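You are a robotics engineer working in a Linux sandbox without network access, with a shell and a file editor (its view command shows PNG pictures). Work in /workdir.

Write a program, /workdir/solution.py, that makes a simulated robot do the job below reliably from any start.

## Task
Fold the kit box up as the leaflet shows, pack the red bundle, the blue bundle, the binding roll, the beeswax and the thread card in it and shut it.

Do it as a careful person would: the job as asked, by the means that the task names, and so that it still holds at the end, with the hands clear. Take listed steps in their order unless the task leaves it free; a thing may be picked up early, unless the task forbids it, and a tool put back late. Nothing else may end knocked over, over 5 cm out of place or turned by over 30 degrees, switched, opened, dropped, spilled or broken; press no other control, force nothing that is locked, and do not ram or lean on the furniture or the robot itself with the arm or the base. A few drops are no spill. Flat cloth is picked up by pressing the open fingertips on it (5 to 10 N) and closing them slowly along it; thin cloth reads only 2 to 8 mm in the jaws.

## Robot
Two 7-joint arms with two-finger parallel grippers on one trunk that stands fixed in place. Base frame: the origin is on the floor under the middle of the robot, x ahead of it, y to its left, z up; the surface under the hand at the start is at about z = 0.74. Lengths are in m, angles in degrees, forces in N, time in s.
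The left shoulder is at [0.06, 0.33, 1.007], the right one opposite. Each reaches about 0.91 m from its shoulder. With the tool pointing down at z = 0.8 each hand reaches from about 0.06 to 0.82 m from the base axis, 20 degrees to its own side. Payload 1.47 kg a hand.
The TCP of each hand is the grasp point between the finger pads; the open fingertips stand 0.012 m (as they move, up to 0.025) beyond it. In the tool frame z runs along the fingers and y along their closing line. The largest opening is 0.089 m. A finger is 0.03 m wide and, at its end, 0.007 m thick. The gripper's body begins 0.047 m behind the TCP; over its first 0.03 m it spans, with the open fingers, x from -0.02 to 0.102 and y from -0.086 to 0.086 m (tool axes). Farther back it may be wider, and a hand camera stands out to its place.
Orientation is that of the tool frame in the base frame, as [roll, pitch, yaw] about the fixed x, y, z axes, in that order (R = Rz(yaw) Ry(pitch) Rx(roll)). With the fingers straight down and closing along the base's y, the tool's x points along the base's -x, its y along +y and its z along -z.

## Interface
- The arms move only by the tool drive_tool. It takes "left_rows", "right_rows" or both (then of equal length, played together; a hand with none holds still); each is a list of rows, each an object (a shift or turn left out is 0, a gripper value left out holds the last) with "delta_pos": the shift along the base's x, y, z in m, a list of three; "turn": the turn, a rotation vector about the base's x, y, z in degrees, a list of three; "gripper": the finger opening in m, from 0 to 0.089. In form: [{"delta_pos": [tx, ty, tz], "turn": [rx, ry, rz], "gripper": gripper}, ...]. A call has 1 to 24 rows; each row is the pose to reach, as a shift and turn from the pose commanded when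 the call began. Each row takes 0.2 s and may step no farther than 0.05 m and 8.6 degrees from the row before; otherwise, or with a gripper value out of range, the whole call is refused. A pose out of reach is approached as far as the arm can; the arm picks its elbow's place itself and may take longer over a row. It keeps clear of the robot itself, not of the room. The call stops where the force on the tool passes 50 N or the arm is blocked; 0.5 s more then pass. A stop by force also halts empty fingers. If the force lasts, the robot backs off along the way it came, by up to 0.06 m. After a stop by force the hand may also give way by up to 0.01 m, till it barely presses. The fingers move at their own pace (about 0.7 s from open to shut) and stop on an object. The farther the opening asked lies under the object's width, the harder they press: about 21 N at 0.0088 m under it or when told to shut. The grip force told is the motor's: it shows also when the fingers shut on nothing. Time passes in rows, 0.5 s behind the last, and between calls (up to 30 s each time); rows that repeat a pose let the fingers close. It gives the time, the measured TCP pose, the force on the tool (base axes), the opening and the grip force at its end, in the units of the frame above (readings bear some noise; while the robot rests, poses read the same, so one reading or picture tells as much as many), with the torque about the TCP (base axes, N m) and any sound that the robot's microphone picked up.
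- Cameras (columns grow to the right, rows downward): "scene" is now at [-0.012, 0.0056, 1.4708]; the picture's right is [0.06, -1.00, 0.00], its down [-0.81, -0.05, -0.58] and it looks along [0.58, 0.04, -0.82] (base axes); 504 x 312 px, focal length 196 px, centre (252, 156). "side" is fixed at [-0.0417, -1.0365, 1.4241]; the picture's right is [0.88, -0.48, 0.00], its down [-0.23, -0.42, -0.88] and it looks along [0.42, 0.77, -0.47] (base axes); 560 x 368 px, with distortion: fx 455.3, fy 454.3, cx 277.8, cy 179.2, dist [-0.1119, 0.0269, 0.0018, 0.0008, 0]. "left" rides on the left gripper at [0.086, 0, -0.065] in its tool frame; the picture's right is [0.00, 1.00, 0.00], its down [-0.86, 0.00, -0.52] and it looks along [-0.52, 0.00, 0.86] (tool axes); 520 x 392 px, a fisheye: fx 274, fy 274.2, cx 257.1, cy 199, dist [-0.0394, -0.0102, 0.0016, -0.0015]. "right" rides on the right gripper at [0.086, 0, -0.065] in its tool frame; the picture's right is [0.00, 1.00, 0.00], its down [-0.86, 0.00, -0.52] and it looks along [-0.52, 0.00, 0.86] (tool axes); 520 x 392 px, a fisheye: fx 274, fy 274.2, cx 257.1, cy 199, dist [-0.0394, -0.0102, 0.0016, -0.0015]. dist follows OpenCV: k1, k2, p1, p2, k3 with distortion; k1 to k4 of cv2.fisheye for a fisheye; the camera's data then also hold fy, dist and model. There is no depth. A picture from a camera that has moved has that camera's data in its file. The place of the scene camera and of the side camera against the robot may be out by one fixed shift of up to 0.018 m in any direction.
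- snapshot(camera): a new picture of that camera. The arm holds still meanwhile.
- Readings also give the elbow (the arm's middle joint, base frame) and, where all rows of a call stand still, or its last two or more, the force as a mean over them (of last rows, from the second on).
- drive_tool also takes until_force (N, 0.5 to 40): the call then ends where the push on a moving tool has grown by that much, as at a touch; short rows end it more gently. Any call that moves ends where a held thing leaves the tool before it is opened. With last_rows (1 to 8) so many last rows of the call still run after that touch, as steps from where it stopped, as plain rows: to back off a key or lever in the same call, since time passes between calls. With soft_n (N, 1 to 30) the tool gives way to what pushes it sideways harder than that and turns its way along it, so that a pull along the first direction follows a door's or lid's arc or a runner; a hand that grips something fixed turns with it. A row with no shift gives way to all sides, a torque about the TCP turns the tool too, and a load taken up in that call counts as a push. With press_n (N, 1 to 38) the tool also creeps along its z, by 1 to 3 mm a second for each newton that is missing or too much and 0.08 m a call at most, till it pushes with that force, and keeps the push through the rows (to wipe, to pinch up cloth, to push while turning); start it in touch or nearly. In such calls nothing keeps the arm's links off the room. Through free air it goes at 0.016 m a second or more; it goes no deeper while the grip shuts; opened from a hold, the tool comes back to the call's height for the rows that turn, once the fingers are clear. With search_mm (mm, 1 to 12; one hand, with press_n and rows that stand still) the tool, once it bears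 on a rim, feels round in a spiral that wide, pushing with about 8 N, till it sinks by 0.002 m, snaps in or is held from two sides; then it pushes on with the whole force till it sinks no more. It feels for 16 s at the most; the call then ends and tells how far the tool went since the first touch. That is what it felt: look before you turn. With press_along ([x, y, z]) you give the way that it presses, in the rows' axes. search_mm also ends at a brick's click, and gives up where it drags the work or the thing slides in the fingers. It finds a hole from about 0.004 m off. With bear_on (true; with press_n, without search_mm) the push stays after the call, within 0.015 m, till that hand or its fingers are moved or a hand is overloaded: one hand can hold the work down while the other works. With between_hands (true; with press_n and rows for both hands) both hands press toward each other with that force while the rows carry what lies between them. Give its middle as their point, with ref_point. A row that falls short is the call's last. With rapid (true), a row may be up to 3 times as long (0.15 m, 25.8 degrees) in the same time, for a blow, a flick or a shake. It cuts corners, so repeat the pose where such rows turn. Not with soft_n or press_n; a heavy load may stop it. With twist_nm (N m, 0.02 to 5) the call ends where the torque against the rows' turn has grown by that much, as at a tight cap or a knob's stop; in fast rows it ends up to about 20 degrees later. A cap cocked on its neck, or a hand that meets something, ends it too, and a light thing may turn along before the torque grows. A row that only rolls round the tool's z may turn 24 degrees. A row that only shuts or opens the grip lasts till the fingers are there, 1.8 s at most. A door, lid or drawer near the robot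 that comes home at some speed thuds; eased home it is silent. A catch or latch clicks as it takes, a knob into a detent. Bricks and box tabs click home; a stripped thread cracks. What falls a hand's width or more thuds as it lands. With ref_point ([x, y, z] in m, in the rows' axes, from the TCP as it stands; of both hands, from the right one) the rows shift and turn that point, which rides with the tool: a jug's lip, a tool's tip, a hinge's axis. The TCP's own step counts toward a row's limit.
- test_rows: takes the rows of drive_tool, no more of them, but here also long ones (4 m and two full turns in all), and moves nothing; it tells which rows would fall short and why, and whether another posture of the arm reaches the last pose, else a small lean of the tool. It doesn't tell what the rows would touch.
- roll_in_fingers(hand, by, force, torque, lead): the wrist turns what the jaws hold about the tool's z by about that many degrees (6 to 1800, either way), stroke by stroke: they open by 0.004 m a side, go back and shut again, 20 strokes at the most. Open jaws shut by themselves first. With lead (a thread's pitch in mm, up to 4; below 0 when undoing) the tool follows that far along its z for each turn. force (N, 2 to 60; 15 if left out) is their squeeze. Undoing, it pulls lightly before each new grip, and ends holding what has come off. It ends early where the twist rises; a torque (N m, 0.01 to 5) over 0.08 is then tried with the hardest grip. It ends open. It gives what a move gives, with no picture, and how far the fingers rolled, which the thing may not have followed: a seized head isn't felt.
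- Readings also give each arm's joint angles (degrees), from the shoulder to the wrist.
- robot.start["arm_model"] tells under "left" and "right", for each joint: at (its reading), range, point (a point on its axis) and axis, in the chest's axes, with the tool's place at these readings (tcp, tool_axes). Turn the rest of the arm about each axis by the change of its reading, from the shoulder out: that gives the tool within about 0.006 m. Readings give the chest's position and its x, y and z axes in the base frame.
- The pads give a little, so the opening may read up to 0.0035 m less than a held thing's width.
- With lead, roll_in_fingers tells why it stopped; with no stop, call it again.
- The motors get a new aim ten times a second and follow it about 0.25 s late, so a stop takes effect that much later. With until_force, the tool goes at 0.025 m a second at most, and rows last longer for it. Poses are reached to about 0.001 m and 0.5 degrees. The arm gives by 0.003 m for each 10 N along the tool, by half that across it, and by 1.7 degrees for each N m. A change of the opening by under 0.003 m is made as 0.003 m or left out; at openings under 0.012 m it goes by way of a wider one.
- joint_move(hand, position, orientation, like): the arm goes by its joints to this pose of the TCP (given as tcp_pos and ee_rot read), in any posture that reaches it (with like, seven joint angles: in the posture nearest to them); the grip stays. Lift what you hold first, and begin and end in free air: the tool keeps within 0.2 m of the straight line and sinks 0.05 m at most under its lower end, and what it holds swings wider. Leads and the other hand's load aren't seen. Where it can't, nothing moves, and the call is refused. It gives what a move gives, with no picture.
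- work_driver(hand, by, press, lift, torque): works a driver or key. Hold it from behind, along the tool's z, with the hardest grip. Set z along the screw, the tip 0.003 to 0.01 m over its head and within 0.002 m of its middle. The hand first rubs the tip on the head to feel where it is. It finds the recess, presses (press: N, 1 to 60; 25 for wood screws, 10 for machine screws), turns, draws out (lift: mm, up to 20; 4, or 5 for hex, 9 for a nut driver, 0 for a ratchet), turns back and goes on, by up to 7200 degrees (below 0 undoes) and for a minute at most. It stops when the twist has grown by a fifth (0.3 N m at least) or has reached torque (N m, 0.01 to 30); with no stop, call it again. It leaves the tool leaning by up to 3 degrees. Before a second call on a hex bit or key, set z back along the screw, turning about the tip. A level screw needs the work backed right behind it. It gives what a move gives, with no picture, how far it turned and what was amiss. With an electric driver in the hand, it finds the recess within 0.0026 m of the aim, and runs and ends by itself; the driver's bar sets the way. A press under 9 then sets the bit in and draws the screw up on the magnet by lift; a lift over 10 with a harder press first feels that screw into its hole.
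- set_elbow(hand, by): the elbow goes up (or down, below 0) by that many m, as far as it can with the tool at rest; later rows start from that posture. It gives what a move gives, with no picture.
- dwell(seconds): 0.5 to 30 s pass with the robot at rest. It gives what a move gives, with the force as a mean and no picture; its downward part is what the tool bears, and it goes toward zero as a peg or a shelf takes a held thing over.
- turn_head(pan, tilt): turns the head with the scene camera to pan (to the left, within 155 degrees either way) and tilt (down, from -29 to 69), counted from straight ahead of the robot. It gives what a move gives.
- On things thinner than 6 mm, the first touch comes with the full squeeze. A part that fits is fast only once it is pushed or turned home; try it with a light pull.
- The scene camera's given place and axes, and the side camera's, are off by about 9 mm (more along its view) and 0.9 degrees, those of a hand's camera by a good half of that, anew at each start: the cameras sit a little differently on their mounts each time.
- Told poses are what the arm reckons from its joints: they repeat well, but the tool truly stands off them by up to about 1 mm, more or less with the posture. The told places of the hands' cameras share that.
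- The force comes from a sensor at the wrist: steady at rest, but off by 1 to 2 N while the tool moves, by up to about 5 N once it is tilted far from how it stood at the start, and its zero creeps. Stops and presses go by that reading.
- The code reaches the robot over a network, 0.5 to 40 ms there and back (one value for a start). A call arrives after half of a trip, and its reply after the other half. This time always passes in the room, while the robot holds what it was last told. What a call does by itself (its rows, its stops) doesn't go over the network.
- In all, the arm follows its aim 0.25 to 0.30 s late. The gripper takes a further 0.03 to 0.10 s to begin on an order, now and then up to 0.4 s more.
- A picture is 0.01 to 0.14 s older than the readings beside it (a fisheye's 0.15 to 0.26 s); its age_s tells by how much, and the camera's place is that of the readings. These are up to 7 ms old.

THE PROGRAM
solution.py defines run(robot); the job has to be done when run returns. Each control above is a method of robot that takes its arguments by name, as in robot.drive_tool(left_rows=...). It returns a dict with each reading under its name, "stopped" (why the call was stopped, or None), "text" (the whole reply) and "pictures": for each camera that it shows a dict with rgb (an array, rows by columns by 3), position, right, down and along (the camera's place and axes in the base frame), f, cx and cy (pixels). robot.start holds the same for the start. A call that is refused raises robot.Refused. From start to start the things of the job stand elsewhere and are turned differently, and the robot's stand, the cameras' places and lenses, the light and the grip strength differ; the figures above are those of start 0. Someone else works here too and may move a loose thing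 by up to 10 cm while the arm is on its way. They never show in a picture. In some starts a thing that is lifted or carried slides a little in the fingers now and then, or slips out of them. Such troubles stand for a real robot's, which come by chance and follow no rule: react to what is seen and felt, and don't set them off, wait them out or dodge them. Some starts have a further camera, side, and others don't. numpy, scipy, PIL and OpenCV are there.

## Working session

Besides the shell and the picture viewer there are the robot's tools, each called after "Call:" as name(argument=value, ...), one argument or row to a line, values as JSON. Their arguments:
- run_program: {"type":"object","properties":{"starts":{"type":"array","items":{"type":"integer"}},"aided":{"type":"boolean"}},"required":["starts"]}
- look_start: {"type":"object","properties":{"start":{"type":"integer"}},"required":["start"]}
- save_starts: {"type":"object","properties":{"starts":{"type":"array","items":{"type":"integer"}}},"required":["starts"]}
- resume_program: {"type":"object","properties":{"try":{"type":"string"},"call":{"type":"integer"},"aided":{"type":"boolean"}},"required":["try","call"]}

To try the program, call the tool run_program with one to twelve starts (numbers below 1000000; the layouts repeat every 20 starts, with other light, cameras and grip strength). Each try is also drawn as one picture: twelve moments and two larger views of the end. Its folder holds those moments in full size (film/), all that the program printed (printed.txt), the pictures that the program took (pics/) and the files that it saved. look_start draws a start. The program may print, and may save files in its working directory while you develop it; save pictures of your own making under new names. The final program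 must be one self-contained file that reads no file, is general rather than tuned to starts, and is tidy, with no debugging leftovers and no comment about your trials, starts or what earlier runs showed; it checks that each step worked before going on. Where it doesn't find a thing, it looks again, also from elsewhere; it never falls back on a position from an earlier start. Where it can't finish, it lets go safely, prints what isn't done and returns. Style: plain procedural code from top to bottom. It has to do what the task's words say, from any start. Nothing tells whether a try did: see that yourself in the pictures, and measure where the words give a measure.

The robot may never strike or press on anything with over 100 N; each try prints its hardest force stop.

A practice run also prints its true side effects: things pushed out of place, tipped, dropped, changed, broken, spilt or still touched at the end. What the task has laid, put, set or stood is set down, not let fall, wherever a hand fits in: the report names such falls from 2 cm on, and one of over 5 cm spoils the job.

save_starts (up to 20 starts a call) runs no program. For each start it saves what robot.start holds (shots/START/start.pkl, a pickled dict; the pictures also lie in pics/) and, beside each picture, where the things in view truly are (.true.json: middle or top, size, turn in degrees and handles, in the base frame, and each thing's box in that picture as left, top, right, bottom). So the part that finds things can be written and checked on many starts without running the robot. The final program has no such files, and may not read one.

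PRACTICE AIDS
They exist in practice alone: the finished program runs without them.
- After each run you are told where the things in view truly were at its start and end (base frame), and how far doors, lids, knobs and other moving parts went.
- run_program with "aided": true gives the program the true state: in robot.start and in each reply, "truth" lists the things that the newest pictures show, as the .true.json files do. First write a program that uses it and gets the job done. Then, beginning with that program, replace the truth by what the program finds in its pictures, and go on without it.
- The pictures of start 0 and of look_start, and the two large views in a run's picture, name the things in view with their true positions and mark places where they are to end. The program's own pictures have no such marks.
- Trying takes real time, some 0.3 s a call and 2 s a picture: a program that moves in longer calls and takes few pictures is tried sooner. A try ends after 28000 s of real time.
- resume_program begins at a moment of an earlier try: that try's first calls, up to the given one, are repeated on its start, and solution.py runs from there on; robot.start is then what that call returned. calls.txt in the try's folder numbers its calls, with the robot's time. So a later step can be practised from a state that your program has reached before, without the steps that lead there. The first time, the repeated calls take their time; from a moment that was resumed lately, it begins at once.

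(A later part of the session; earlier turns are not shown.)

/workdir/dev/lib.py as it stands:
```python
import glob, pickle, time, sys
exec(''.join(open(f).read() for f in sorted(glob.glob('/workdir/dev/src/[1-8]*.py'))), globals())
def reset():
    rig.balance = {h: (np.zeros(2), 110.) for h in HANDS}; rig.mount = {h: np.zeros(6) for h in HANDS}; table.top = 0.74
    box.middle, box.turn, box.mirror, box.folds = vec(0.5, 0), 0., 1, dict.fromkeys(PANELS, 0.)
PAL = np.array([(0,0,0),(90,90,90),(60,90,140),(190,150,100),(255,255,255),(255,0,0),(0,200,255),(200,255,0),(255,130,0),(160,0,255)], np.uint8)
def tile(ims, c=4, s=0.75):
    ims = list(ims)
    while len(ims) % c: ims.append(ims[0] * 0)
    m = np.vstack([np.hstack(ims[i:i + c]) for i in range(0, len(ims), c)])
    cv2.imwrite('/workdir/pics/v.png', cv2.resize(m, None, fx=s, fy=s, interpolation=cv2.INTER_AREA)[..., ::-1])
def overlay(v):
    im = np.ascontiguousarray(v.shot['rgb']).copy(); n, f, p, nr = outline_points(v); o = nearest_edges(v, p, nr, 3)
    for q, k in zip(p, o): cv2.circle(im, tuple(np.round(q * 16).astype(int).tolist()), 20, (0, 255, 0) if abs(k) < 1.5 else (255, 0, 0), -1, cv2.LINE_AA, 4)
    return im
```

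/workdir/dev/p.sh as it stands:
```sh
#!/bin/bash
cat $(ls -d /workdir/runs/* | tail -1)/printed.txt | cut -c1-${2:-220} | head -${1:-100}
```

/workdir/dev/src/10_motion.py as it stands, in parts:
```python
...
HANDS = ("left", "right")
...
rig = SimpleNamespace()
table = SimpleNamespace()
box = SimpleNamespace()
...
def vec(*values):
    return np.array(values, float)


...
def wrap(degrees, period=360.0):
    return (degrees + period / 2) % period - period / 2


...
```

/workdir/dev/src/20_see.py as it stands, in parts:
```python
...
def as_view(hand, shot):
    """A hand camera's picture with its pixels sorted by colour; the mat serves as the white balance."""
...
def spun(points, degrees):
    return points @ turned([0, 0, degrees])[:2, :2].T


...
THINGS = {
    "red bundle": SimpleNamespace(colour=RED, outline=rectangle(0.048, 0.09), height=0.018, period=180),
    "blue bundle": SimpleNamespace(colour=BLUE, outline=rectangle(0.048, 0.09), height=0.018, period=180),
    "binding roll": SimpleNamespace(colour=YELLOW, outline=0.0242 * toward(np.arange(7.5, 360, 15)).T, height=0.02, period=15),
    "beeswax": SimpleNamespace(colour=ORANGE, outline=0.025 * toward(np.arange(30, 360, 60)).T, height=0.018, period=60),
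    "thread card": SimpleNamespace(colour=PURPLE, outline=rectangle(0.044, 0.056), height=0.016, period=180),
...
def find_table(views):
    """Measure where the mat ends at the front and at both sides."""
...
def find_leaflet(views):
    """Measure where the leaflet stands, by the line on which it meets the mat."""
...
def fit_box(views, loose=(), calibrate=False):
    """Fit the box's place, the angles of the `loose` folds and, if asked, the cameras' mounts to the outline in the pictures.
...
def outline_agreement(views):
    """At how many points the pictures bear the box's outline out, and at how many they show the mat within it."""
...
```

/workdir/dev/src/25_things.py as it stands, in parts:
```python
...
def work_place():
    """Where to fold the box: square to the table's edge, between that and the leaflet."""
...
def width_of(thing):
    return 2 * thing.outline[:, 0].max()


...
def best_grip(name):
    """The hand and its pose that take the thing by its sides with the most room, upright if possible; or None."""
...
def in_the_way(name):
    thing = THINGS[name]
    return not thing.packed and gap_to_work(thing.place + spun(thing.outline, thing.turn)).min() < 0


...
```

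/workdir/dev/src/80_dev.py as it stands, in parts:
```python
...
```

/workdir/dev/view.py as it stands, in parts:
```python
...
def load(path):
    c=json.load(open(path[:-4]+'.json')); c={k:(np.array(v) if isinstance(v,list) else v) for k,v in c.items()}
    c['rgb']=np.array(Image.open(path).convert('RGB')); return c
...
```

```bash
    tare(holder)
    bear_down(holder, push)


def edge_pose(edge, out, bearing, lean, opening=0.0):
    """The pose that has the leading edge of the fingertips at `edge`, the hand leaning along `out`."""
    half = FINGER + opening / 2
    return at(edge + half * np.r_[cos(lean) * out, -sin(lean)], bearing, lean * out, opening)


def on_panel(hinge, out, radius, angle, proud=0.0):
    """A point of a panel that lay along `out` and is folded by `angle`, `proud` of its middle plane on the outer side."""
    return np.r_[hinge + out * (radius * cos(angle) + proud * sin(angle)),
                 BOARD / 2 + radius * sin(angle) - proud * cos(angle)]


def pry_up(hand, hinge, out, length, bearing, push=18.0, top=60):
    """Raise a flat panel by pressing on its cut edge and carrying that edge along its arc. Returns whether it came."""
    inward = -in_base(out)
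    press = dict(press_n=push, press_along=inward.tolist())

    def arc(angles, start=0):
        return [moved(rig.goal[hand], length * (inward * (cos(start) - cos(a)) + UP * (sin(a) - sin(start)))) for a in angles]
    beside = edge_pose(np.r_[hinge + out * (length + 0.006), 0.008], out, bearing, -2)
    move(hand, [raised(beside, rig.goal[hand][2] - table.top), beside])
    if not touch_down(hand, 0.016):
        raise Setback("there is no table beside the card")
    shift(hand, 0.002 * inward - 0.002 * UP)
    for _ in range(6):
        felt = force(hand)
        if -felt @ inward > 0.88 * push and 0.5 < felt[2] < 6.0:
            break
        nudge = inward * np.clip((push + felt @ inward) * 0.0003, 0, 0.004) + UP * np.clip((felt[2] - 3.5) * 0.0003, -0.001, 0.0015)
        play({hand: [moved(rig.goal[hand], nudge * min(1, k / 3)) for k in range(1, 7)]}, **press)
    dev_log("preload %d" % _, hand)
    play({hand: arc(np.linspace(0, 32, 17)[1:])}, **press)
    angle = math.degrees(math.asin(np.clip((rig.goal[hand][2] - table.top) / length, 0, 1)))
    way = arc(np.linspace(angle, top, 7)[1:], angle)
    move(hand, way + way[-1:] * 2)
    dev_log("pried", hand)
    came = np.linalg.norm(force(hand)) > 3.0
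    move(hand, [moved(way[k], -inward * gap) for k, gap in ((4, 0.005), (2, 0.012), (1, 0.022))])
    lift(hand, 0.12)
    return came


def overfold(hand, hinge, out, length, bearing, start, angle, seconds=8.0):
    """Push a panel that stands at `start` over to `angle` and hold it there, so that it springs back to upright."""
    def pose(a):
        overlap = 0.007 * np.clip((a - 30) / 40, 0, 1)
        edge = on_panel(hinge, out, length - overlap, a, BOARD / 2) - UP * (0.007 - overlap)
        return edge_pose(edge, out, bearing, np.interp(a, (30, 110), (2, 20)))
    first = raised(pose(max(18, start - 12)), 0.004)
    outside = moved(first, in_base(out) * 0.008)
    move(hand, [raised(outside, rig.goal[hand][2] - table.top), outside])
    tare(hand)
    move(hand, [first] + [pose(a) for a in np.linspace(max(30, start), angle, 20)])
    wait(seconds)
    dev_log("overfolded", hand); dev_angles(hand)
    move(hand, [pose(a) for a in np.linspace(angle, 95, 5)] + [moved(pose(95), in_base(out) * 0.015 + 0.02 * UP)])
    lift(hand, 0.12)


def fold_up(name, pusher, hinge, length, bearing, holding, angle):
    """Pry a flat panel up and crease it, while the other hand holds the card as `holding` says."""
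    out = PANELS[name].out[:2]
    hold(other(pusher), *holding, 32, edge_pose(np.r_[hinge + out * length, 0], out, bearing, 0), [name])
    if box.folds[name] < 15:
        if not pry_up(pusher, hinge, out, length, bearing):
            raise Setback(f"the {name} did not come up")
        box.folds[name] = 28.0
        locate(loose=[name])
    overfold(pusher, hinge, out, length, bearing, box.folds[name], angle)
    locate(loose=[name], angles=np.arange(50, 115, 5))


def fold_side(side):
    pusher = box.front_hand if side > 0 else box.lid_hand
    own = own_side(pusher)
    fold_up(SIDES[side] + " side", pusher, vec(side * 0.0915, 0), 0.0485, -90 * own,
            (vec(-side * 0.028, -own * 0.012), vec(-14 * side, -16 * own)), 156)


def fold_wing(side):
    fold_up(SIDES[side] + " wing", box.lid_hand, vec(side * 0.087, -0.24), 0.0385, 90,
            (vec(-side * 0.028, -0.228), vec(-14 * side, 16)), 160)


def fold_flap():
    fold_up("flap", box.lid_hand, vec(0, -0.3276), 0.0385, 0, (vec(0, -0.19), vec(0, 20)), 116)


def fold_ears(end, angle=155):
    """Sweep the two ears at one end in round their hinges on the side walls."""
    hand, bearing = (box.front_hand if end > 0 else box.lid_hand), -90 * end

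    def pose(a, gap=0.0):
        along, inward = vec(-side * sin(a), end * cos(a)), vec(-side * cos(a), -end * sin(a))
        half = 0.015 * abs(inward @ toward(bearing)) + FINGER * abs(inward @ toward(bearing + 90))
        return at(np.r_[vec(side * 0.093, end * 0.0932) + 0.038 * along - inward * (half + BOARD / 2 + gap), 0.012], bearing, -10 * inward)
    hold(other(hand), vec(0, -0.05 * end), vec(0, -20 * end), 15, at(vec(0, 0.2 * end, 0), bearing))
    for side, word in SIDES.items():
        travel(hand, pose(-25, 0.008), 0.07)
        tare(hand)
        move(hand, [pose(a) for a in np.linspace(-15, angle, 18)])
        wait(5)
        dev_log("ear", hand); dev_angles(hand)
        move(hand, [pose(angle - 20), at_height(pose(angle - 50), 0.03), at_height(pose(angle - 70), 0.07)])
        box.folds[f"{word} {'front' if end > 0 else 'back'} ear"] = 90.0
    move(hand, [at(vec(0, 0.15 * end, 0.14), bearing, (0, 15 * end))])
    locate()


def roll_front():
    """Raise the front wall, roll the inner wall over the ears and press its tabs into the floor's slots."""
    hand, holder = box.front_hand, box.lid_hand
    out, hinge = vec(0, 1), vec(0, 0.0966)
    lean, opening = 25, 0.042

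    def pushing(v, z, gap=opening):
        return edge_pose(vec(0.04, v, z), out, 0, lean, gap)

    def raising(a):
        bend, reach, drop = (np.interp(a, (0, 15, 40), values) for values in ((31, 50, 52), (0.0467, 0.043, 0.037), (0.011, 0.007, 0)))
        top = on_panel(hinge, out, 0.0547, a)
        return pushing(top[1] + reach * cos(a + bend), top[2] + reach * sin(a + bend) - drop, np.interp(a, (25, 80), (0, opening)))

    def squeezing(a):
        tilt = lean * (1 - a / 90)
        inner = vec(0.0899 - 0.030 * cos(a) - 0.0015 * sin(a), 0.0515 - 0.030 * sin(a) + 0.0015 * cos(a))
        gap = (0.0985 - inner[0]) / cos(tilt)
        return at(np.r_[0.04, inner + gap / 2 * vec(cos(tilt), -sin(tilt))], 0, (0, tilt), gap)
    hold(holder, vec(0, -0.05), vec(0, -20), 32, at(vec(0, 0.21, 0), 0))
    if not pry_up(hand, vec(0, 0.148), out, 0.05, 0, top=65):
        raise Setback("the inner wall did not come up")
    box.folds["inner wall"] = 31.0
    locate(loose=["inner wall"])
    way = [raising(a) for a in (0, 2, 4, 7, 10, 15, *np.linspace(20, 90, 12))]
    outside = moved(way[0], in_base(out) * 0.015)
    move(hand, [at_height(outside, 0.1), outside])
    tare(hand)
    move(hand, way)
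    dev_log('up', hand); dev_angles(hand)
    move(hand, [pushing(0.0966 - 0.040 * sin(a) + 0.0015 * cos(a), 0.0495 + 0.040 * cos(a) + 0.0015 * sin(a)) for a in np.linspace(55, 90, 5)])
    move(hand, [squeezing(a) for a in np.linspace(3, 90, 24)])
    shut = opened(squeezing(90), 0.0)
    move(hand, [shut] * 8)
    dev_log('squeezed', hand); dev_angles(hand)
    travel(holder, at(vec(-0.06, 0.093, 0.064), 90, (-28, 0)), 0.075)
    tare(holder)
    for push in (10, 20, 30):
        ease = (force(holder) - in_base(vec(0, 3))) * vec(0.0003, 0.0003, 0)
        play({holder: [moved(rig.goal[holder], ease)] * 8}, press_n=push, press_along=in_base(vec(-0.1, -0.3, -1)).tolist(), bear_on=True)
    dev_log('press', holder); dev_log('', hand); dev_angles(hand)
    rig.clicks = 0
    for _ in range(7):
        move(hand, [moved(rig.goal[hand], -0.003 * UP)] * 3)
        dev_log('drag', hand)
        if rig.clicks >= 2:
            break
    dev_angles(hand)
    rig.goal[hand] = moved(measured(hand), 0.001 * UP)
    for gap in (0.0, 0.0135, 0.0, 0.0135, 0.0, 0.03):
        move(hand, [opened(rig.goal[hand], gap)] * 4)
    dev_log('seated', hand); dev_angles(hand)
    move(holder, [moved(measured(holder), in_base(vec(0, 0, 0.02)))])
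    lift(holder, 0.12)
    lift(hand, 0.12)
    if rig.clicks < 2:
        raise Setback("the front wall's tabs did not click home")
    box.folds.update(dict.fromkeys(("front wall", "wall top", "inner wall"), 90.0))
    locate(loose=["far side", "near side"])


def raise_back():
    """Take the lid by its flap and swing it up, so that the back wall's crease is folded."""
    hand, holder = box.lid_hand, box.front_hand
    out, hinge = vec(0, -1), vec(0, -0.0966)

    def gripping(a, opening=0.0):
        lean = min(a * 0.6, 35)
        corner = on_panel(hinge, out, 0.231, a)
        return at(corner + 0.012 * vec(0, sin(lean), cos(lean)), 0, (0, lean), opening)
    bring_both({holder: at(vec(0, 0.03, 0.12), 0, (0, 12)), hand: at(vec(0, -0.333, 0.12), 0, opening=0.05)})
    locate(loose=["flap"])
    move_both({holder: at(vec(0, 0.03, 0.009), 0, (0, 12)), hand: at(vec(0, -0.333, 0.0135), 0, opening=0.05)})
    tare(holder)
    bear_down(holder, 15)
    tare(hand)
    move(hand, [gripping(0, 0.02)] + [gripping(0)] * 5)
    dev_log('grip', hand)
    move(hand, [gripping(a) for a in (*np.arange(2, 90, 3), 91)])
    wait(8)
    dev_log('raise', hand); dev_angles('scene')
    move(hand, [gripping(a) for a in np.arange(88, 53, -3)])
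    move(hand, [gripping(55, 0.05)] * 4)
    shift(hand, 0.06 * in_base(vec(0, sin(33), cos(33))))
    box.folds.update({"back wall": 32.0, "lid": 12.0})
    box.headroom = 0.23
    bring_both({holder: at(vec(0, 0.12, 0.16), -90), hand: at(vec(0, -0.33, 0.25), 90)})
    locate(loose=["back wall", "lid", "flap"], angles=np.arange(0, 60, 3))


def shut_lid():
    hand, tucker = box.lid_hand, box.front_hand
    out, hinge = vec(0, -1), vec(0, -0.0966)
    lean, opening = 35, 0.07

    def on_lid(a, radius):
        root = on_panel(hinge, out, 0.048, min(a, 90))
        return on_panel(root[:2], out, radius, a, BOARD / 2) + UP * (root[2] - BOARD / 2)

    def pushing(a):
        slope = max(a, 90 - lean)
        inset = np.interp(a, (125, 160), (0.02, 0.118))
        tilt = lean - max(0, a - 160)
        gap = np.interp(a, (90, 120), (0, opening))
        contact = on_lid(a, 0.183) + inset * vec(0, cos(slope), -sin(slope))
        return edge_pose(contact + FINGER * vec(0, cos(tilt), sin(tilt)) * np.clip((a - 135) / 20, 0, 1), out, 0, tilt, gap)

    def tucking(a, bend, radius=0.02):
        root = on_lid(a, 0.183) + vec(0, sin(a), cos(a)) * BOARD / 2
        return edge_pose(on_panel(root[:2], out, radius, a + bend, BOARD / 2) + UP * (root[2] - BOARD / 2), -out, 0, 25)

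    def behind():
        return moved(pushing(20), in_base(out) * 0.02)
    bring_both({tucker: edge_pose(vec(0, 0.085, 0.16), -out, 0, 30), hand: at_height(behind(), 0.25)})
    locate(loose=["back wall", "lid"])
    move_both({tucker: edge_pose(vec(0, 0.085, 0.066), -out, 0, 30), hand: behind()})
    tare(tucker)
    play({tucker: [rig.goal[tucker]] * 10}, press_n=15, press_along=in_base(vec(0, -0.15, -1)).tolist(), bear_on=True)
    tare(hand)
    move(hand, [pushing(a) for a in np.arange(20, 139, 3)])
    dev_log('shut', hand); dev_angles('scene', tucker)
    move(tucker, [moved(rig.goal[tucker], in_base(vec(0, 0.006, 0.015))), edge_pose(vec(0, 0.15, 0.08), -out, 0, 25)])
    move(hand, [pushing(a) for a in np.arange(140, 161, 2)])
    dev_log('shut 160', hand); dev_angles('scene', tucker)
    move(tucker, [moved(tucking(160, 35), in_base(vec(0, 0.01, 0.01)))])
    tare(tucker)
    move(tucker, [tucking(160, b) for b in np.arange(35, 116, 5)])
    dev_log('tuck', tucker); dev_log('   ', hand); dev_angles('scene', tucker)
    angles = np.arange(161, 171)
    play({tucker: [tucking(a, 115 - (a - 160) * 0.5) for a in angles], hand: [pushing(a) for a in angles]})
    dev_log('down', tucker); dev_log('   ', hand); dev_angles('scene', tucker)
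    move(tucker, [moved(rig.goal[tucker], in_base(by)) for by in (vec(0, 0.03, 0.005), vec(0, 0.06, 0.05))])
    move(hand, [pushing(a) for a in np.arange(171, 183)])
    wait(10)
    dev_log('shut', hand); dev_angles('scene', tucker)
    move(hand, [moved(rig.goal[hand], in_base(by)) for by in (vec(0, -0.001, 0.008), vec(0, -0.006, 0.03))])
    box.folds.update({"back wall": 90.0, "lid": 90.0, "flap": 88.0})
    box.headroom = 0.12
    bring_both({tucker: at(vec(0, 0.2, 0.14), -90), hand: at(vec(0, -0.2, 0.14), 90)})
    locate(loose=["lid", "back wall"])
E
cat > dev/src/40_pack.py <<'E'


# ---------------------------------------------------------------- packing
# Each thing's place in the box and the direction in which the fingers hold it there.
SLOTS = {
    "red bundle": (0.042, -0.041, 0),
    "blue bundle": (-0.033, -0.008, 90),
    "binding roll": (-0.040, -0.062, 0),
    "beeswax": (0.036, 0.043, 90),
    "thread card": (-0.039, 0.048, 0),
}


def pack(name):
    """Carry a thing to its place in the box, set it down there and see that it lies inside."""
    thing = THINGS[name]
    hand, pitch = pick_up(name)
    while pitch:
        set_aside(hand, name, pitch)
        hand, pitch = pick_up(name)

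    def slot(height):
        u, v, closing = SLOTS[name]
        poses = [at(vec(u, v, height), closing + turn, opening=rig.goal[hand][6]) for turn in (-90, 90)]
        return min(poses, key=lambda pose: abs(wrap(pose[3] - heading(pose[:2] - SHOULDER[hand]))))
    travel(hand, slot(0.12), box.headroom if hand == box.lid_hand else 0.12)
    views = locate([hand], ["back wall"])
    if not holds(hand, name):
        raise Setback(f"the {name} slipped out of the fingers")
    tip = measured(hand)
    score, place, turn = spot(views[0], name, tip[:2] - 0.07, tip[:2] + 0.07, tip[2] - table.top - GRIP_HEIGHT)
    print('   in hand', round(score, 2), np.round(spun(place - tip[:2], -tip[3]) * 1000, 1), round(wrap(turn - tip[3] - 90, thing.period), 1))
    set_down(hand, name, slot(BOARD + GRIP_HEIGHT))
    lift(hand, LOOK_HEIGHT)
    if not find_thing(look(hand), name, box.middle - 0.13, box.middle + 0.13, 1.1):
        raise Setback(f"the {name} is not to be seen in the box")
    print('   lies at', np.round(in_box(thing.place) * 1000, 1), round(wrap(thing.turn - box.turn, thing.period), 1))
    thing.packed = True
E
python3 - <<'E'
s=open('/workdir/dev/src/25_things.py').read()
a=s.index('def floor_under'); b=s.index('def best_grip'); s=s[:a]+s[b:]
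open('/workdir/dev/src/25_things.py','w').write(s)
s=open('/workdir/dev/src/10_motion.py').read()
s=s.replace("import math\n","import math\nfrom itertools import product\n").replace("from scipy.spatial.transform","from scipy.spatial.distance import cdist\nfrom scipy.spatial.transform")
open('/workdir/dev/src/10_motion.py','w').write(s)
E
cat > dev/src/50_run.py <<'E'


# ---------------------------------------------------------------- the job

def begin(robot):
    """Take over the robot as it stands."""
    rig.robot, rig.reading, rig.clicks, rig.holding = robot, robot.start, 0, None
    rig.tare = {hand: np.zeros(3) for hand in HANDS}
    rig.mount = {hand: np.zeros(6) for hand in HANDS}
    rig.balance = {hand: (np.zeros(2), 115.0) for hand in HANDS}
    rig.goal = {hand: vec(0, 0, 0, 0, 0, 0, robot.start[hand + "_gripper_width"]) for hand in HANDS}
    for hand in HANDS:
        pose = measured(hand)
        by_wrist = heading(pose[:2] - SHOULDER[hand]) + OUTWARD[hand] * robot.start[hand + "_joint angles"][6]
        pose[3] = by_wrist + wrap(pose[3] - by_wrist)
        rig.goal[hand] = pose
    table.top, table.edge, table.leaflet = 0.74, None, None
    box.middle, box.folds, box.headroom = vec(0.5, 0.0), dict.fromkeys(PANELS, 0.0), 0.12
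    for thing in THINGS.values():
        thing.place, thing.turn, thing.packed = None, 0.0, False


def make_room():
    clear_work_room()
    slide_box()


STEPS = [
    ("finding the blank", study_blank),
    ("making room", make_room),
    ("the far side", lambda: fold_side(1)),
    ("the near side", lambda: fold_side(-1)),
    ("the back ears", lambda: fold_ears(-1)),
    ("the front ears", lambda: fold_ears(1)),
    ("the front wall", roll_front),
    ("the far wing", lambda: fold_wing(1)),
    ("the near wing", lambda: fold_wing(-1)),
    ("the flap", fold_flap),
    ("the back wall", raise_back),
    *((f"packing the {name}", lambda name=name: pack(name)) for name in THINGS),
    ("shutting the lid", shut_lid),
]
E
cat > dev/src/80_dev.py <<'E'


import pickle, copy, traceback, time as _time
np.set_printoptions(precision=4, suppress=True, linewidth=200)
TRUTH = {}; NOW = {}; DATA = []; MARKS = []; FITS = []; LAST = {}
def dev_name(n):
    n = n[8:].replace('lid flap', 'flap').replace('lid wing', 'wing')
    far, near = ('left', 'right') if getattr(box, 'mirror', 1) > 0 else ('right', 'left')
    return n.replace(far, 'far').replace(near, 'near')
def dev_truth(reply):
    now = {t['name']: t for t in reply.get('truth') or []}
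    TRUTH.update(now); return now
def dev_log(tag, hand):
    p = measured(hand); A = box_axes(); f = force(hand)
    print(f"   {tag} t={rig.reading['time']} {hand[0]}", np.round(np.r_[A.T @ (p[:2] - box.middle), p[2] - table.top] * 1000, 1), 'F', np.round(np.r_[A.T @ f[:2], f[2]], 1), rig.reading[hand + '_gripper_width'], dev_sound())
def dev_sound():
    return ' '.join(l for l in rig.reading['text'].split('\n') if any(w in l for w in ('sound', 'click', 'thud', 'heard')))
def dev_changed():
    out = {}
    for n, v in TRUTH.items():
        if 'now' in v and n.startswith('kit') and abs(v['now'] - LAST.get(n, 0)) > 1.0: LAST[n] = out[dev_name(n)] = v['now']
    return out or ''
def dev_angles(*cams):
    if not TRUTH or not DEV_ANGLES: return
    for c in cams or ('scene',): dev_truth(rig.robot.snapshot(camera=c))
    print('      true', dev_changed())
DEV_ANGLES = True
def dev_why(why):
    if 'as much as was asked' not in why:
        print('   !!', rig.reading['time'], why[:100], [l[:200] for l in rig.reading['text'].split('\n') if 'out of reach' in l])
def dev_state():
    return copy.deepcopy(dict(box=vars(box), table=vars(table), rig={k: v for k, v in vars(rig).items() if k not in ('robot', 'reading')}, things={n: (t.place, t.turn, t.packed) for n, t in THINGS.items()}))
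def dev_restore(s):
    vars(box).update(s['box']); vars(table).update(s['table']); vars(rig).update(s['rig'])
    for n, t in THINGS.items(): t.place, t.turn, t.packed = s['things'][n]
def dev_shot(hand):
    r = rig.robot.snapshot(camera=hand); dev_truth(r)
    DATA.append(dict(hand=hand, view=r['pictures'][hand], truth=r.get('truth'), time=rig.reading['time'], state=dev_state(), step=MARKS[-1]['step'] if MARKS else ''))
    return r['pictures'][hand]
def dev_fit(m, right, wrong, loose):
    FITS.append((len(m), float(np.median(abs(m)))))
    b = TRUTH.get('kit box'); e = ''
    if b: e = f"err {np.round((box.middle - b['centre'][:2]) * 1000, 1)} {wrap(box.turn - b['yaw'], 180):.1f}"
    if hasattr(rig, 'robot'): print(f"   fit#{len(DATA) - 1} {right}/{wrong} {FITS[-1][1]:.2f}px at {np.round(box.middle, 3)} {box.turn:.1f} {e}", {n: round(float(box.folds[n]), 1) for n in loose} or '', dev_changed())
def dev_spot(name, score, place, turn, sure):
    t = TRUTH.get(name); e = ''
    if t: e = f"err {np.round((place - t['centre'][:2]) * 1000, 1)} {wrap(turn - t['yaw'], min(90, THINGS[name].period / (2 if name == 'beeswax' else 1))):.0f}"
    if hasattr(rig, 'robot'): print(f"   spot#{len(DATA) - 1} {name} {score:.2f} {np.round(place, 3)} {e}", '' if score > sure else 'NO')
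def dev_run(robot, first=0, last=99, state=None):
    begin(robot)
    if state: dev_restore(pickle.loads(bytes.fromhex(state)))
    t0 = _time.time()
    try:
        for k, (what, step) in list(enumerate(STEPS))[first:last + 1]:
            MARKS.append(dict(k=k, step=what, time=rig.reading['time'], state=dev_state()))
            print(f"{k} {what} t={rig.reading['time']} real={_time.time() - t0:.0f}")
            dev_step(what, step)
    except Exception:
        print(traceback.format_exc()[-700:])
    finally:
        MARKS.append(dict(k=-1, step='end', time=rig.reading['time'], state=dev_state()))
        print('end', rig.reading['time'], f'real={_time.time() - t0:.0f}')
        pickle.dump(dict(data=DATA, truth=TRUTH, marks=MARKS), open('data.pkl', 'wb'))
def dev_step(what, step): step()
E
cat > dev/t.py <<'E'
def run(robot): dev_run(robot)
E
cat > dev/resume.py <<'E'
# usage: resume.py RUN k [last]  -> writes dev/t.py, prints the call number
import sys, pickle, re, subprocess
run, k = sys.argv[1], int(sys.argv[2]); last = sys.argv[3] if len(sys.argv) > 3 else 99
m = [m for m in pickle.load(open(f'/workdir/runs/{run}/data.pkl', 'rb'))['marks'] if m['k'] == k][0]
open('/workdir/dev/t.py', 'w').write(f"def run(robot): dev_run(robot, {k}, {last}, '{pickle.dumps(m['state']).hex()}')\n")
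subprocess.run('/workdir/dev/build.sh')
print('time', m['time'])
print(*[l[:90] for l in open(f'/workdir/runs/{run}/calls.txt').read().split('\n') if re.search(r'\b%.1f\b' % m['time'], l)], sep='\n')
E
dev/build.sh; head -5 runs/038_start20/calls.txt; grep -n "^def \|^class " solution.py | awk '{print $2}' | cut -d'(' -f1 | sort | uniq -d; python3 -m pyflakes solution.py 2>&1 | head
```

```text
1 0.1 s snapshot
2 5.4 s drive_tool
3 10.2 s drive_tool
4 15.5 s drive_tool
5 18.3 s drive_tool
python3.13: No module named pyflakes
```

```bash
cd /workdir; cat > dev/v3.py <<'E'
exec(open('/workdir/dev/lib.py').read())
import json
for s in range(20):
    T={}
    for f in glob.glob(f'/workdir/shots/{s}/pics/*.true.json'): T.update({t['name']:t for t in json.load(open(f))['things']})
    reset(); st=pickle.load(open(f'/workdir/shots/{s}/start.pkl','rb'))
    b=T['kit box']; box.middle=vec(*b['centre'][:2]); box.mirror=1 if abs(b['yaw'])>90 else -1; box.turn=wrap(b['yaw'],180)
    V=[as_view(h,st['pictures'][h]) for h in HANDS]; find_table(V); table.right,table.left=-0.58,0.75
    L=[t for n,t in T.items() if 'leaflet' in n]
    if L: table.leaflet=SimpleNamespace(place=vec(*L[0]['centre'][:2]),turn=L[0]['yaw']+90.)
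    else: table.leaflet=None; find_leaflet(V)
    rig.goal={h:vec(0,0,0,0,0,0,0) for h in HANDS}
    for n,t in THINGS.items():
        t.packed=False; t.place=vec(*T[n]['centre'][:2]) if n in T else None; t.turn=(T[n]['yaw']+(90 if 'bundle' in n else 30 if 'wax' in n else 0)) if n in T else 0
    out=[]; t0=time.time()
    for n,t in THINGS.items():
        if t.place is None: out.append('?'); continue
        g=best_grip(n); out.append(('*' if in_the_way(n) else '')+(f"{g[0][0]}{g[2] or ''}{'r' if abs(spun(g[1][4:6],-g[1][3])[1])>1 else ''}{'n' if g[1][6]<width_of(t)+.01 else ''}" if g else 'SLIDE'))
    print(s,round(table.edge,3),'leaf',None if table.leaflet is None else (np.round(table.leaflet.place,2).tolist(),table.leaflet.turn),'work',work_place().round(3),*out,round(time.time()-t0,1))
E
python3 dev/v3.py
```

```text
0 0.308 leaf ([0.77, 0.03], 0.0) work [0.47  0.085] l *l *r r r10rn 0.1
1 0.356 leaf ([0.88, 0.1], 10.0) work [ 0.518 -0.085] l *l *r *r r 0.1
2 0.376 leaf ([0.93, 0.05], -12.0) work [0.538 0.085] l l r r-30 r 0.1
3 0.252 leaf ([0.78, 0.05], 0.0) work [0.47  0.085] l *l r *r r 0.1
4 0.248 leaf ([0.71, 0.25], 8.0) work [0.434 0.085] l l *r *r *r 0.1
5 0.384 leaf ([0.88, 0.17], 12.0) work [0.546 0.085] l *l *r r-20r *r 0.1
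6 0.1 leaf ([0.81, 0.23], 4.0) work [0.47  0.085] l l *r *r *r 0.1
7 0.328 leaf ([0.77, -0.08], -2.0) work [0.49  0.085] l l r r *r 0.1
8 0.368 leaf ([0.84, 0.07], 0.0) work [0.53  0.085] l l-20 *r *r r 0.1
9 0.296 leaf ([0.78, 0.16], 6.0) work [0.47  0.085] l l *r *r rn 0.1
10 0.352 leaf ([0.87, 0.04], 8.0) work [0.514 0.085] l l *r *r *r 0.1
11 0.248 leaf ([0.77, 0.18], 2.0) work [0.47  0.085] l *l r *r *r 0.1
12 0.332 leaf ([0.88, 0.07], -2.0) work [ 0.494 -0.085] l l *r *r *r 0.1
13 0.376 leaf ([0.91, 0.14], 4.0) work [0.538 0.085] l l *l *r *r 0.1
14 0.332 leaf ([0.82, -0.04], 2.0) work [0.494 0.085] *l *l-10r r *r r-20 0.1
15 0.356 leaf ([0.87, 0.07], 4.0) work [0.518 0.085] l l *r r r 0.1
16 0.256 leaf ([0.68, -0.08], -1.0) work [0.412 0.085] *l l r r r 0.1
17 0.336 leaf ([0.9, 0.16], -12.0) work [0.498 0.085] l l-10 *r *r *r 0.1
18 0.3 leaf ([0.79, 0.15], -12.0) work [0.47  0.085] l l *r r *r 0.1
19 0.372 leaf ([0.87, 0.17], 20.0) work [0.534 0.085] l l r r r 0.1
```

Call:
run_program(
  starts=[29],
  aided=true,
)

```text
start 29: the program ran to its end; ended at 183 s after 144 calls; force stops 0; side effects: none; picture: runs/039_start29/film.png
truly, at the start (base frame, m): kit box middle [0.427, 0.109, 0.741], turned -178.0 degrees; red bundle middle [0.385, 0.39, 0.749], turned 115.0 degrees; kit box inside top [0.427, 0.107, 0.743], turned -178.0 degrees; blue bundle middle [0.536, 0.391, 0.749], turned -58.0 degrees; binding roll middle [0.49, -0.332, 0.75], turned 164.0 degrees; beeswax middle [0.638, -0.173, 0.749], turned -67.0 degrees; thread card middle [0.71, -0.168, 0.748], turned -169.0 degrees; kit box lid middle [0.436, -0.127, 0.741], turned to 0.0 degrees (shut 90.0, open 0.0); kit box lid flap middle [0.439, -0.238, 0.741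], turned to 0.0 degrees (shut 90.0, open 0.0); kit box right lid wing middle [0.33, -0.134, 0.741], turned to 0.0 degrees (shut 90.0, open 0.0); kit box left lid wing middle [0.541, -0.127, 0.741], turned to 0.0 degrees (shut 90.0, open 0.0); kit box front wall middle [0.423, 0.229, 0.741], turned to -0.0 degrees (shut 90.0, open 0.0); kit box wall top middle [0.422, 0.257, 0.741], turned to -0.0 degrees (shut 90.0, open 0.0); kit box back wall middle [0.432, -0.012, 0.741], turned to -0.0 degrees (shut 90.0, open 0.0); kit box inner wall middle [0.421, 0.284, 0.741], turned to 0.0 degrees (shut 90.0, open 0.0); kit box right front ear middle [0.308, 0.227, 0.741], turned to -0.0 degrees (shut 90.0, open 0.0)
truly, at the end (base frame, m): kit box middle [0.468, 0.081, 0.742], turned -179.0 degrees; red bundle middle [0.385, 0.39, 0.749], turned 115.0 degrees; kit box inside top [0.468, 0.079, 0.743], turned -179.0 degrees; blue bundle middle [0.536, 0.391, 0.749], turned -58.0 degrees; binding roll middle [0.489, -0.363, 0.75], turned 160.0 degrees; beeswax middle [0.642, -0.361, 0.749], turned -64.0 degrees; thread card middle [0.71, -0.168, 0.748], turned -169.0 degrees; kit box right side middle [0.352, 0.079, 0.742], turned to 0.0 degrees (shut 90.0, open 0.0); kit box left side middle [0.558, 0.083, 0.766], turned to 92.9 degrees (shut 90.0, open 0.0); kit box left front ear middle [0.573, 0.2, 0.766], turned to -36.9 degrees (shut 90.0, open 0.0); kit box front wall middle [0.465, 0.202, 0.742], turned to 0.0 degrees (shut 90.0, open 0.0); kit box right back ear middle [0.355, -0.041, 0.742], turned to 0.1 degrees (shut 90.0, open 0.0); kit box right front ear middle [0.35, 0.201, 0.742], turned to 0.0 degrees (shut 90.0, open 0.0); kit box left back ear middle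 [0.576, -0.032, 0.766], turned to -37.0 degrees (shut 90.0, open 0.0); kit box wall top middle [0.465, 0.229, 0.742], turned to -0.1 degrees (shut 90.0, open 0.0); kit box back wall middle [0.47, -0.04, 0.742], turned to 0.0 degrees (shut 90.0, open 0.0)
truly, parts that move: kit box lid turns from 90 (shut) to 0 (open) degrees: 0 at the start, 0 to 0 on the way, 0 at the end; kit box lid flap turns from 90 (shut) to 0 (open) degrees: 0 at the start, 0 to 0 on the way, 0 at the end; kit box right lid wing turns from 90 (shut) to 0 (open) degrees: 0 at the start, 0 to 0 on the way, 0 at the end; kit box left lid wing turns from 90 (shut) to 0 (open) degrees: 0 at the start, 0 to 0 on the way, 0 at the end; kit box front wall turns from 90 (shut) to 0 (open) degrees: -0 at the start, -0 to 0.1 on the way, 0 at the end; kit box wall top turns from 90 (shut) to 0 (open) degrees: -0 at the start, -0.1 to -0 on the way, -0.1 at the end; kit box back wall turns from 90 (shut) to 0 (open) degrees: -0 at the start, -0 to -0 on the way, 0 at the end; kit box inner wall turns from 90 (shut) to 0 (open) degrees: 0 at the start, 0 to 0.1 on the way, 0 at the end
ng roll 1.86 [ 0.491 -0.333] err [ 1. -1.] 1 
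   spot#9 beeswax 1.80 [ 0.637 -0.176] err [-1. -3.] -5 
   spot#9 thread card 1.09 [ 0.718 -0.17 ] err [ 8. -2.] -1 NO
   spot#13 blue bundle 1.61 [0.54  0.389] err [ 4. -2.] 0 
   spot#13 thread card 1.06 [ 0.703 -0.172] err [-7. -4.] -5 NO
   spot#17 thread card 1.40 [ 0.71  -0.171] err [ 0. -3.] 0 
1 making room t=56.1 real=94
   spot#18 binding roll 1.62 [ 0.489 -0.332] err [-1.  0.] 1 
   gripped t=71.1 r [  49.8 -442.     5.1] F [-0.1 -0.1  0.2] 0.0476 
   set t=78.3 r [  47.7 -471.8    3. ] F [-0.  -0.   0.3] 0.0476 
   spot#19 beeswax 1.86 [ 0.636 -0.173] err [-2.  0.] -1 
   gripped t=92.0 r [ 199.4 -286.5    6.9] F [-0.2  0.3  0.2] 0.0432 
   set t=100.0 r [ 198.5 -473.9    5.8] F [-0.2  0.   0.4] 0.0432 
   fit#21 234/0 0.49px at [0.429 0.107] 1.6 err [ 1.  -0.8] -0.4  
   !! 119.2 stopped in row 2 (left hand): the held thing left the tool; the commanded pose is now the measured o []
   fit#23 267/0 0.49px at [0.472 0.08 ] -0.3 err [ 1.4 -1.4] -0.3  
2 the far side t=121.5 real=192
   fit#25 265/0 0.74px at [0.472 0.08 ] -0.5 err [ 0.7 -1. ] -0.5 {'far side': -4.5} 
   preload 4 t=146.9 l [142.2   2.3   0.3] F [17.7  1.2  0.8] 0.0 
   pried t=152.8 l [114.6   1.8  42.8] F [8.8 1.5 7.7] 0.0 
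   fit#27 121/0 0.46px at [0.47  0.084] -0.0 err [0.8 0.1] -1.0 {'far side': 27.4} {'far side': 30.6}
   overfolded t=172.8 l [58.5 -2.5 15.7] F [6.4 0.  5.1] 0.0 
      true {'far front ear': -68.5, 'far back ear': -68.5, 'far side': 157.7}
   fit#29 102/0 0.75px at [0.471 0.083] 0.2 err [ 1.8 -2.3] -0.8 {'far side': 78.9} {'far front ear': -36.9, 'far back ear': -37.0, 'far side': 92.9}
3 the near side t=176.7 real=298
   fit#31 136/45 0.30px at [0.468 0.079] 0.6 err [ 0.4 -1.6] -0.4 {'near side': -3.3} 
^^^^^^^^^^^^^^^^^^^^^^^^^^^^^^^^^^^^^^^^^^^^
            (vec(-side * 0.028, -own * 0.012), vec(-14 * side, -16 * own)), 156)
            ^^^^^^^^^^^^^^^^^^^^^^^^^^^^^^^^^^^^^^^^^^^^^^^^^^^^^^^^^^^^^^^^^^^^
  File "solution.py", line 1036, in fold_up
    hold(other(pusher), *holding, 32, edge_pose(np.r_[hinge + out * length, 0], out, bearing, 0), [name])
    ~~~~^^^^^^^^^^^^^^^^^^^^^^^^^^^^^^^^^^^^^^^^^^^^^^^^^^^^^^^^^^^^^^^^^^^^^^^^^^^^^^^^^^^^^^^^^^^^^^^^^
  File "solution.py", line 968, in hold
    locate(loose=loose)
    ~~~~~~^^^^^^^^^^^^^
  File "solution.py", line 915, in locate
    raise Setback("the box does not lie as expected")
<run_path>.Setback: the box does not lie as expected

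end 183.4 real=309
```

```bash
cd /workdir; dev/p.sh 8; cat >> dev/lib.py <<'E'
def load(run):
    D = pickle.load(open(f'/workdir/runs/{run}/data.pkl', 'rb')); reset()
    return D
def view_at(D, k, true=False):
    d = D['data'][k]; dev_restore(copy.deepcopy(d['state'])); return as_view(d['hand'], d['view'])
def true_folds(D, *ks):
    out = {}
    for d in D['data'][:max(ks) + 1]:
        for t in d['truth'] or []:
            if 'now' in t and t['name'].startswith('kit'): out[dev_name(t['name'])] = t['now']
    return out
E
cat > dev/v4.py <<'E'
exec(open('/workdir/dev/lib.py').read())
D=load('039_start29'); print(D['marks'][1]['state']['table'], D['marks'][1]['state']['rig']['mount'])
ims=[]
for ks in ((26,27),(28,29),(30,31)):
    V=[view_at(D,k) for k in ks]; tf=true_folds(D,*ks); box.folds.update(tf)
    L=['far side','far front ear','far back ear']
    fit_box(V,L); print(box.middle,box.turn,[(round(box.folds[n],1),tf[n]) for n in L],FITS[-1],outline_agreement(V))
    ims+=[overlay(v) for v in V]
v=view_at(D,3); ims+=[v.shot['rgb'],PAL[v.colour]]
tile(ims)
E
python3 dev/v4.py
```

```text
0 finding the blank t=0.0 real=0
   fit#9 1130/0 0.49px at [0.429 0.108] 1.4 err [ 1.8 -1.1] -0.6  
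   spot#9 red bundle 1.55 [0.391 0.386] err [ 6. -4.] -1 
   spot#9 blue bundle 1.13 [0.545 0.388] err [ 9. -3.] -11 NO
   spot#9 binding roll 1.86 [ 0.491 -0.333] err [ 1. -1.] 1 
   spot#9 beeswax 1.80 [ 0.637 -0.176] err [-1. -3.] -5 
   spot#9 thread card 1.09 [ 0.718 -0.17 ] err [ 8. -2.] -1 NO
   spot#13 blue bundle 1.61 [0.54  0.389] err [ 4. -2.] 0 
{'top': np.float64(0.7408014648081294), 'edge': np.float64(0.30400000000000016), 'leaflet': namespace(place=array([ 0.7804, -0.0266]), turn=2.0), 'right': np.float64(-0.5959999999999996), 'left': np.float64(0.7720000000000016)} {'left': array([-0.0018,  0.0021, -0.0102, -0.0146, -0.6649,  0.3614]), 'right': array([-0.0042, -0.0002,  0.0078,  0.0412, -0.3112,  0.6086])}
[0.4698 0.0837] -0.05597175416704564 [(np.float64(27.4), 30.6), (np.float64(0.8), 0.0), (np.float64(0.5), 0.0)] (130, 0.27095295388278856) (np.int64(120), np.int64(0))
[0.4705 0.0832] 0.4104301299359137 [(np.float64(91.1), 92.9), (np.float64(-35.7), -36.9), (np.float64(-37.7), -37.0)] (139, 0.7712680374932369) (np.int64(125), np.int64(0))
[0.4691 0.0799] 0.7289944511081934 [(np.float64(92.0), 92.9), (np.float64(-37.2), -36.9), (np.float64(-37.0), -37.0)] (300, 0.988639482083371) (np.int64(243), np.int64(0))
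```

View /workdir/pics/v.png

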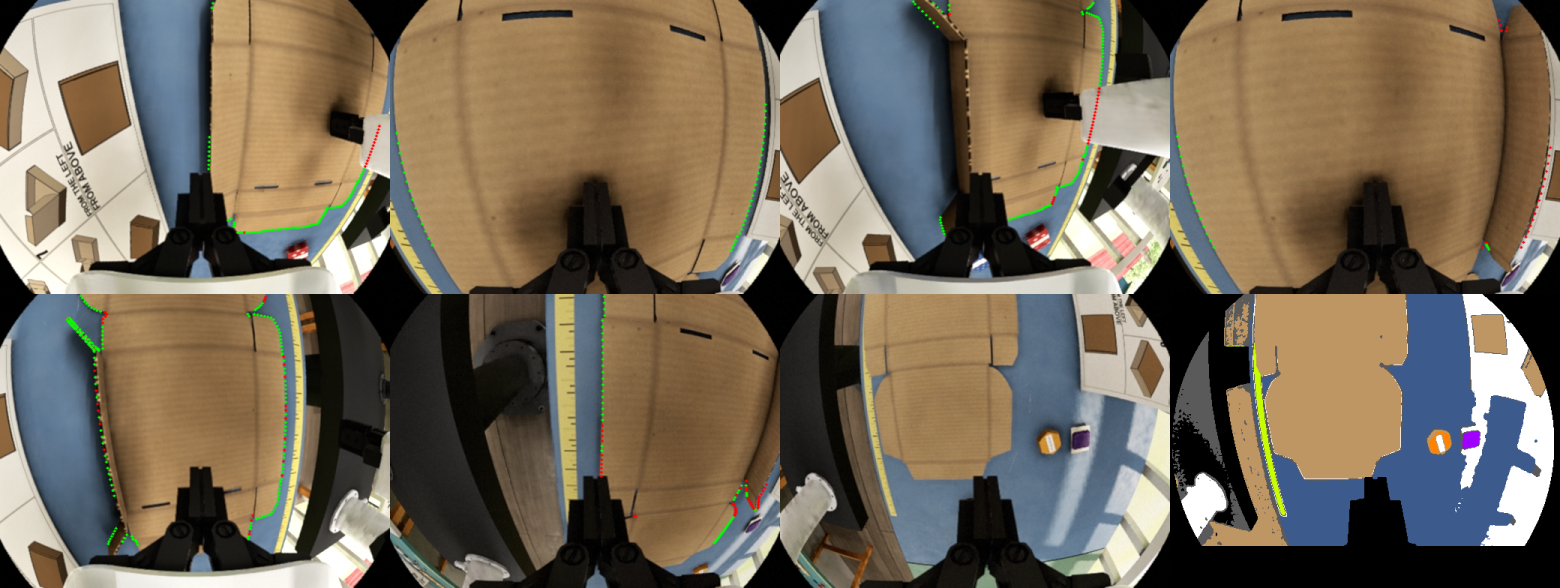

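```bash
cd /workdir; cat > dev/v5.py <<'E'
exec(open('/workdir/dev/lib.py').read())
D=load('039_start29')
def tint(v):
    rgb = cv2.GaussianBlur(v.shot["rgb"].astype(np.float32), (0, 0), 0.7) + 4
    return np.log(rgb[..., ::2] / rgb[..., 1:2]) - rig.balance[v.hand][0]
v=view_at(D,3); t=tint(v)
for n,(c,r) in dict(sun1=(415,215),sun2=(470,150),sun3=(400,240),sun4=(480,230),mat=(330,260),leaf=(430,100),leaf2=(470,95),band=(360,197),plate=(400,176)).items(): print(n,t[r-1:r+2,c-1:c+2].mean((0,1)).round(2),v.light[r,c].round(2))
ims=[]
for s in range(20):
    st=pickle.load(open(f'/workdir/shots/{s}/start.pkl','rb')); ims.append(st['pictures']['scene']['rgb'][40:250,60:450])
tile(ims,4,1)
E
python3 dev/v5.py
```

```text
sun1 [-0.13  0.12] 1.55
sun2 [-0.23  0.22] 1.07
sun3 [-0.12  0.11] 1.71
sun4 [-0.28  0.24] 1.27
mat [-0.26  0.23] 1.24
leaf [-0.02 -0.01] 1.79
leaf2 [ 0.1  -0.15] 1.19
band [-0.03  0.02] 1.78
plate [-0.03 -0.03] 1.05
```

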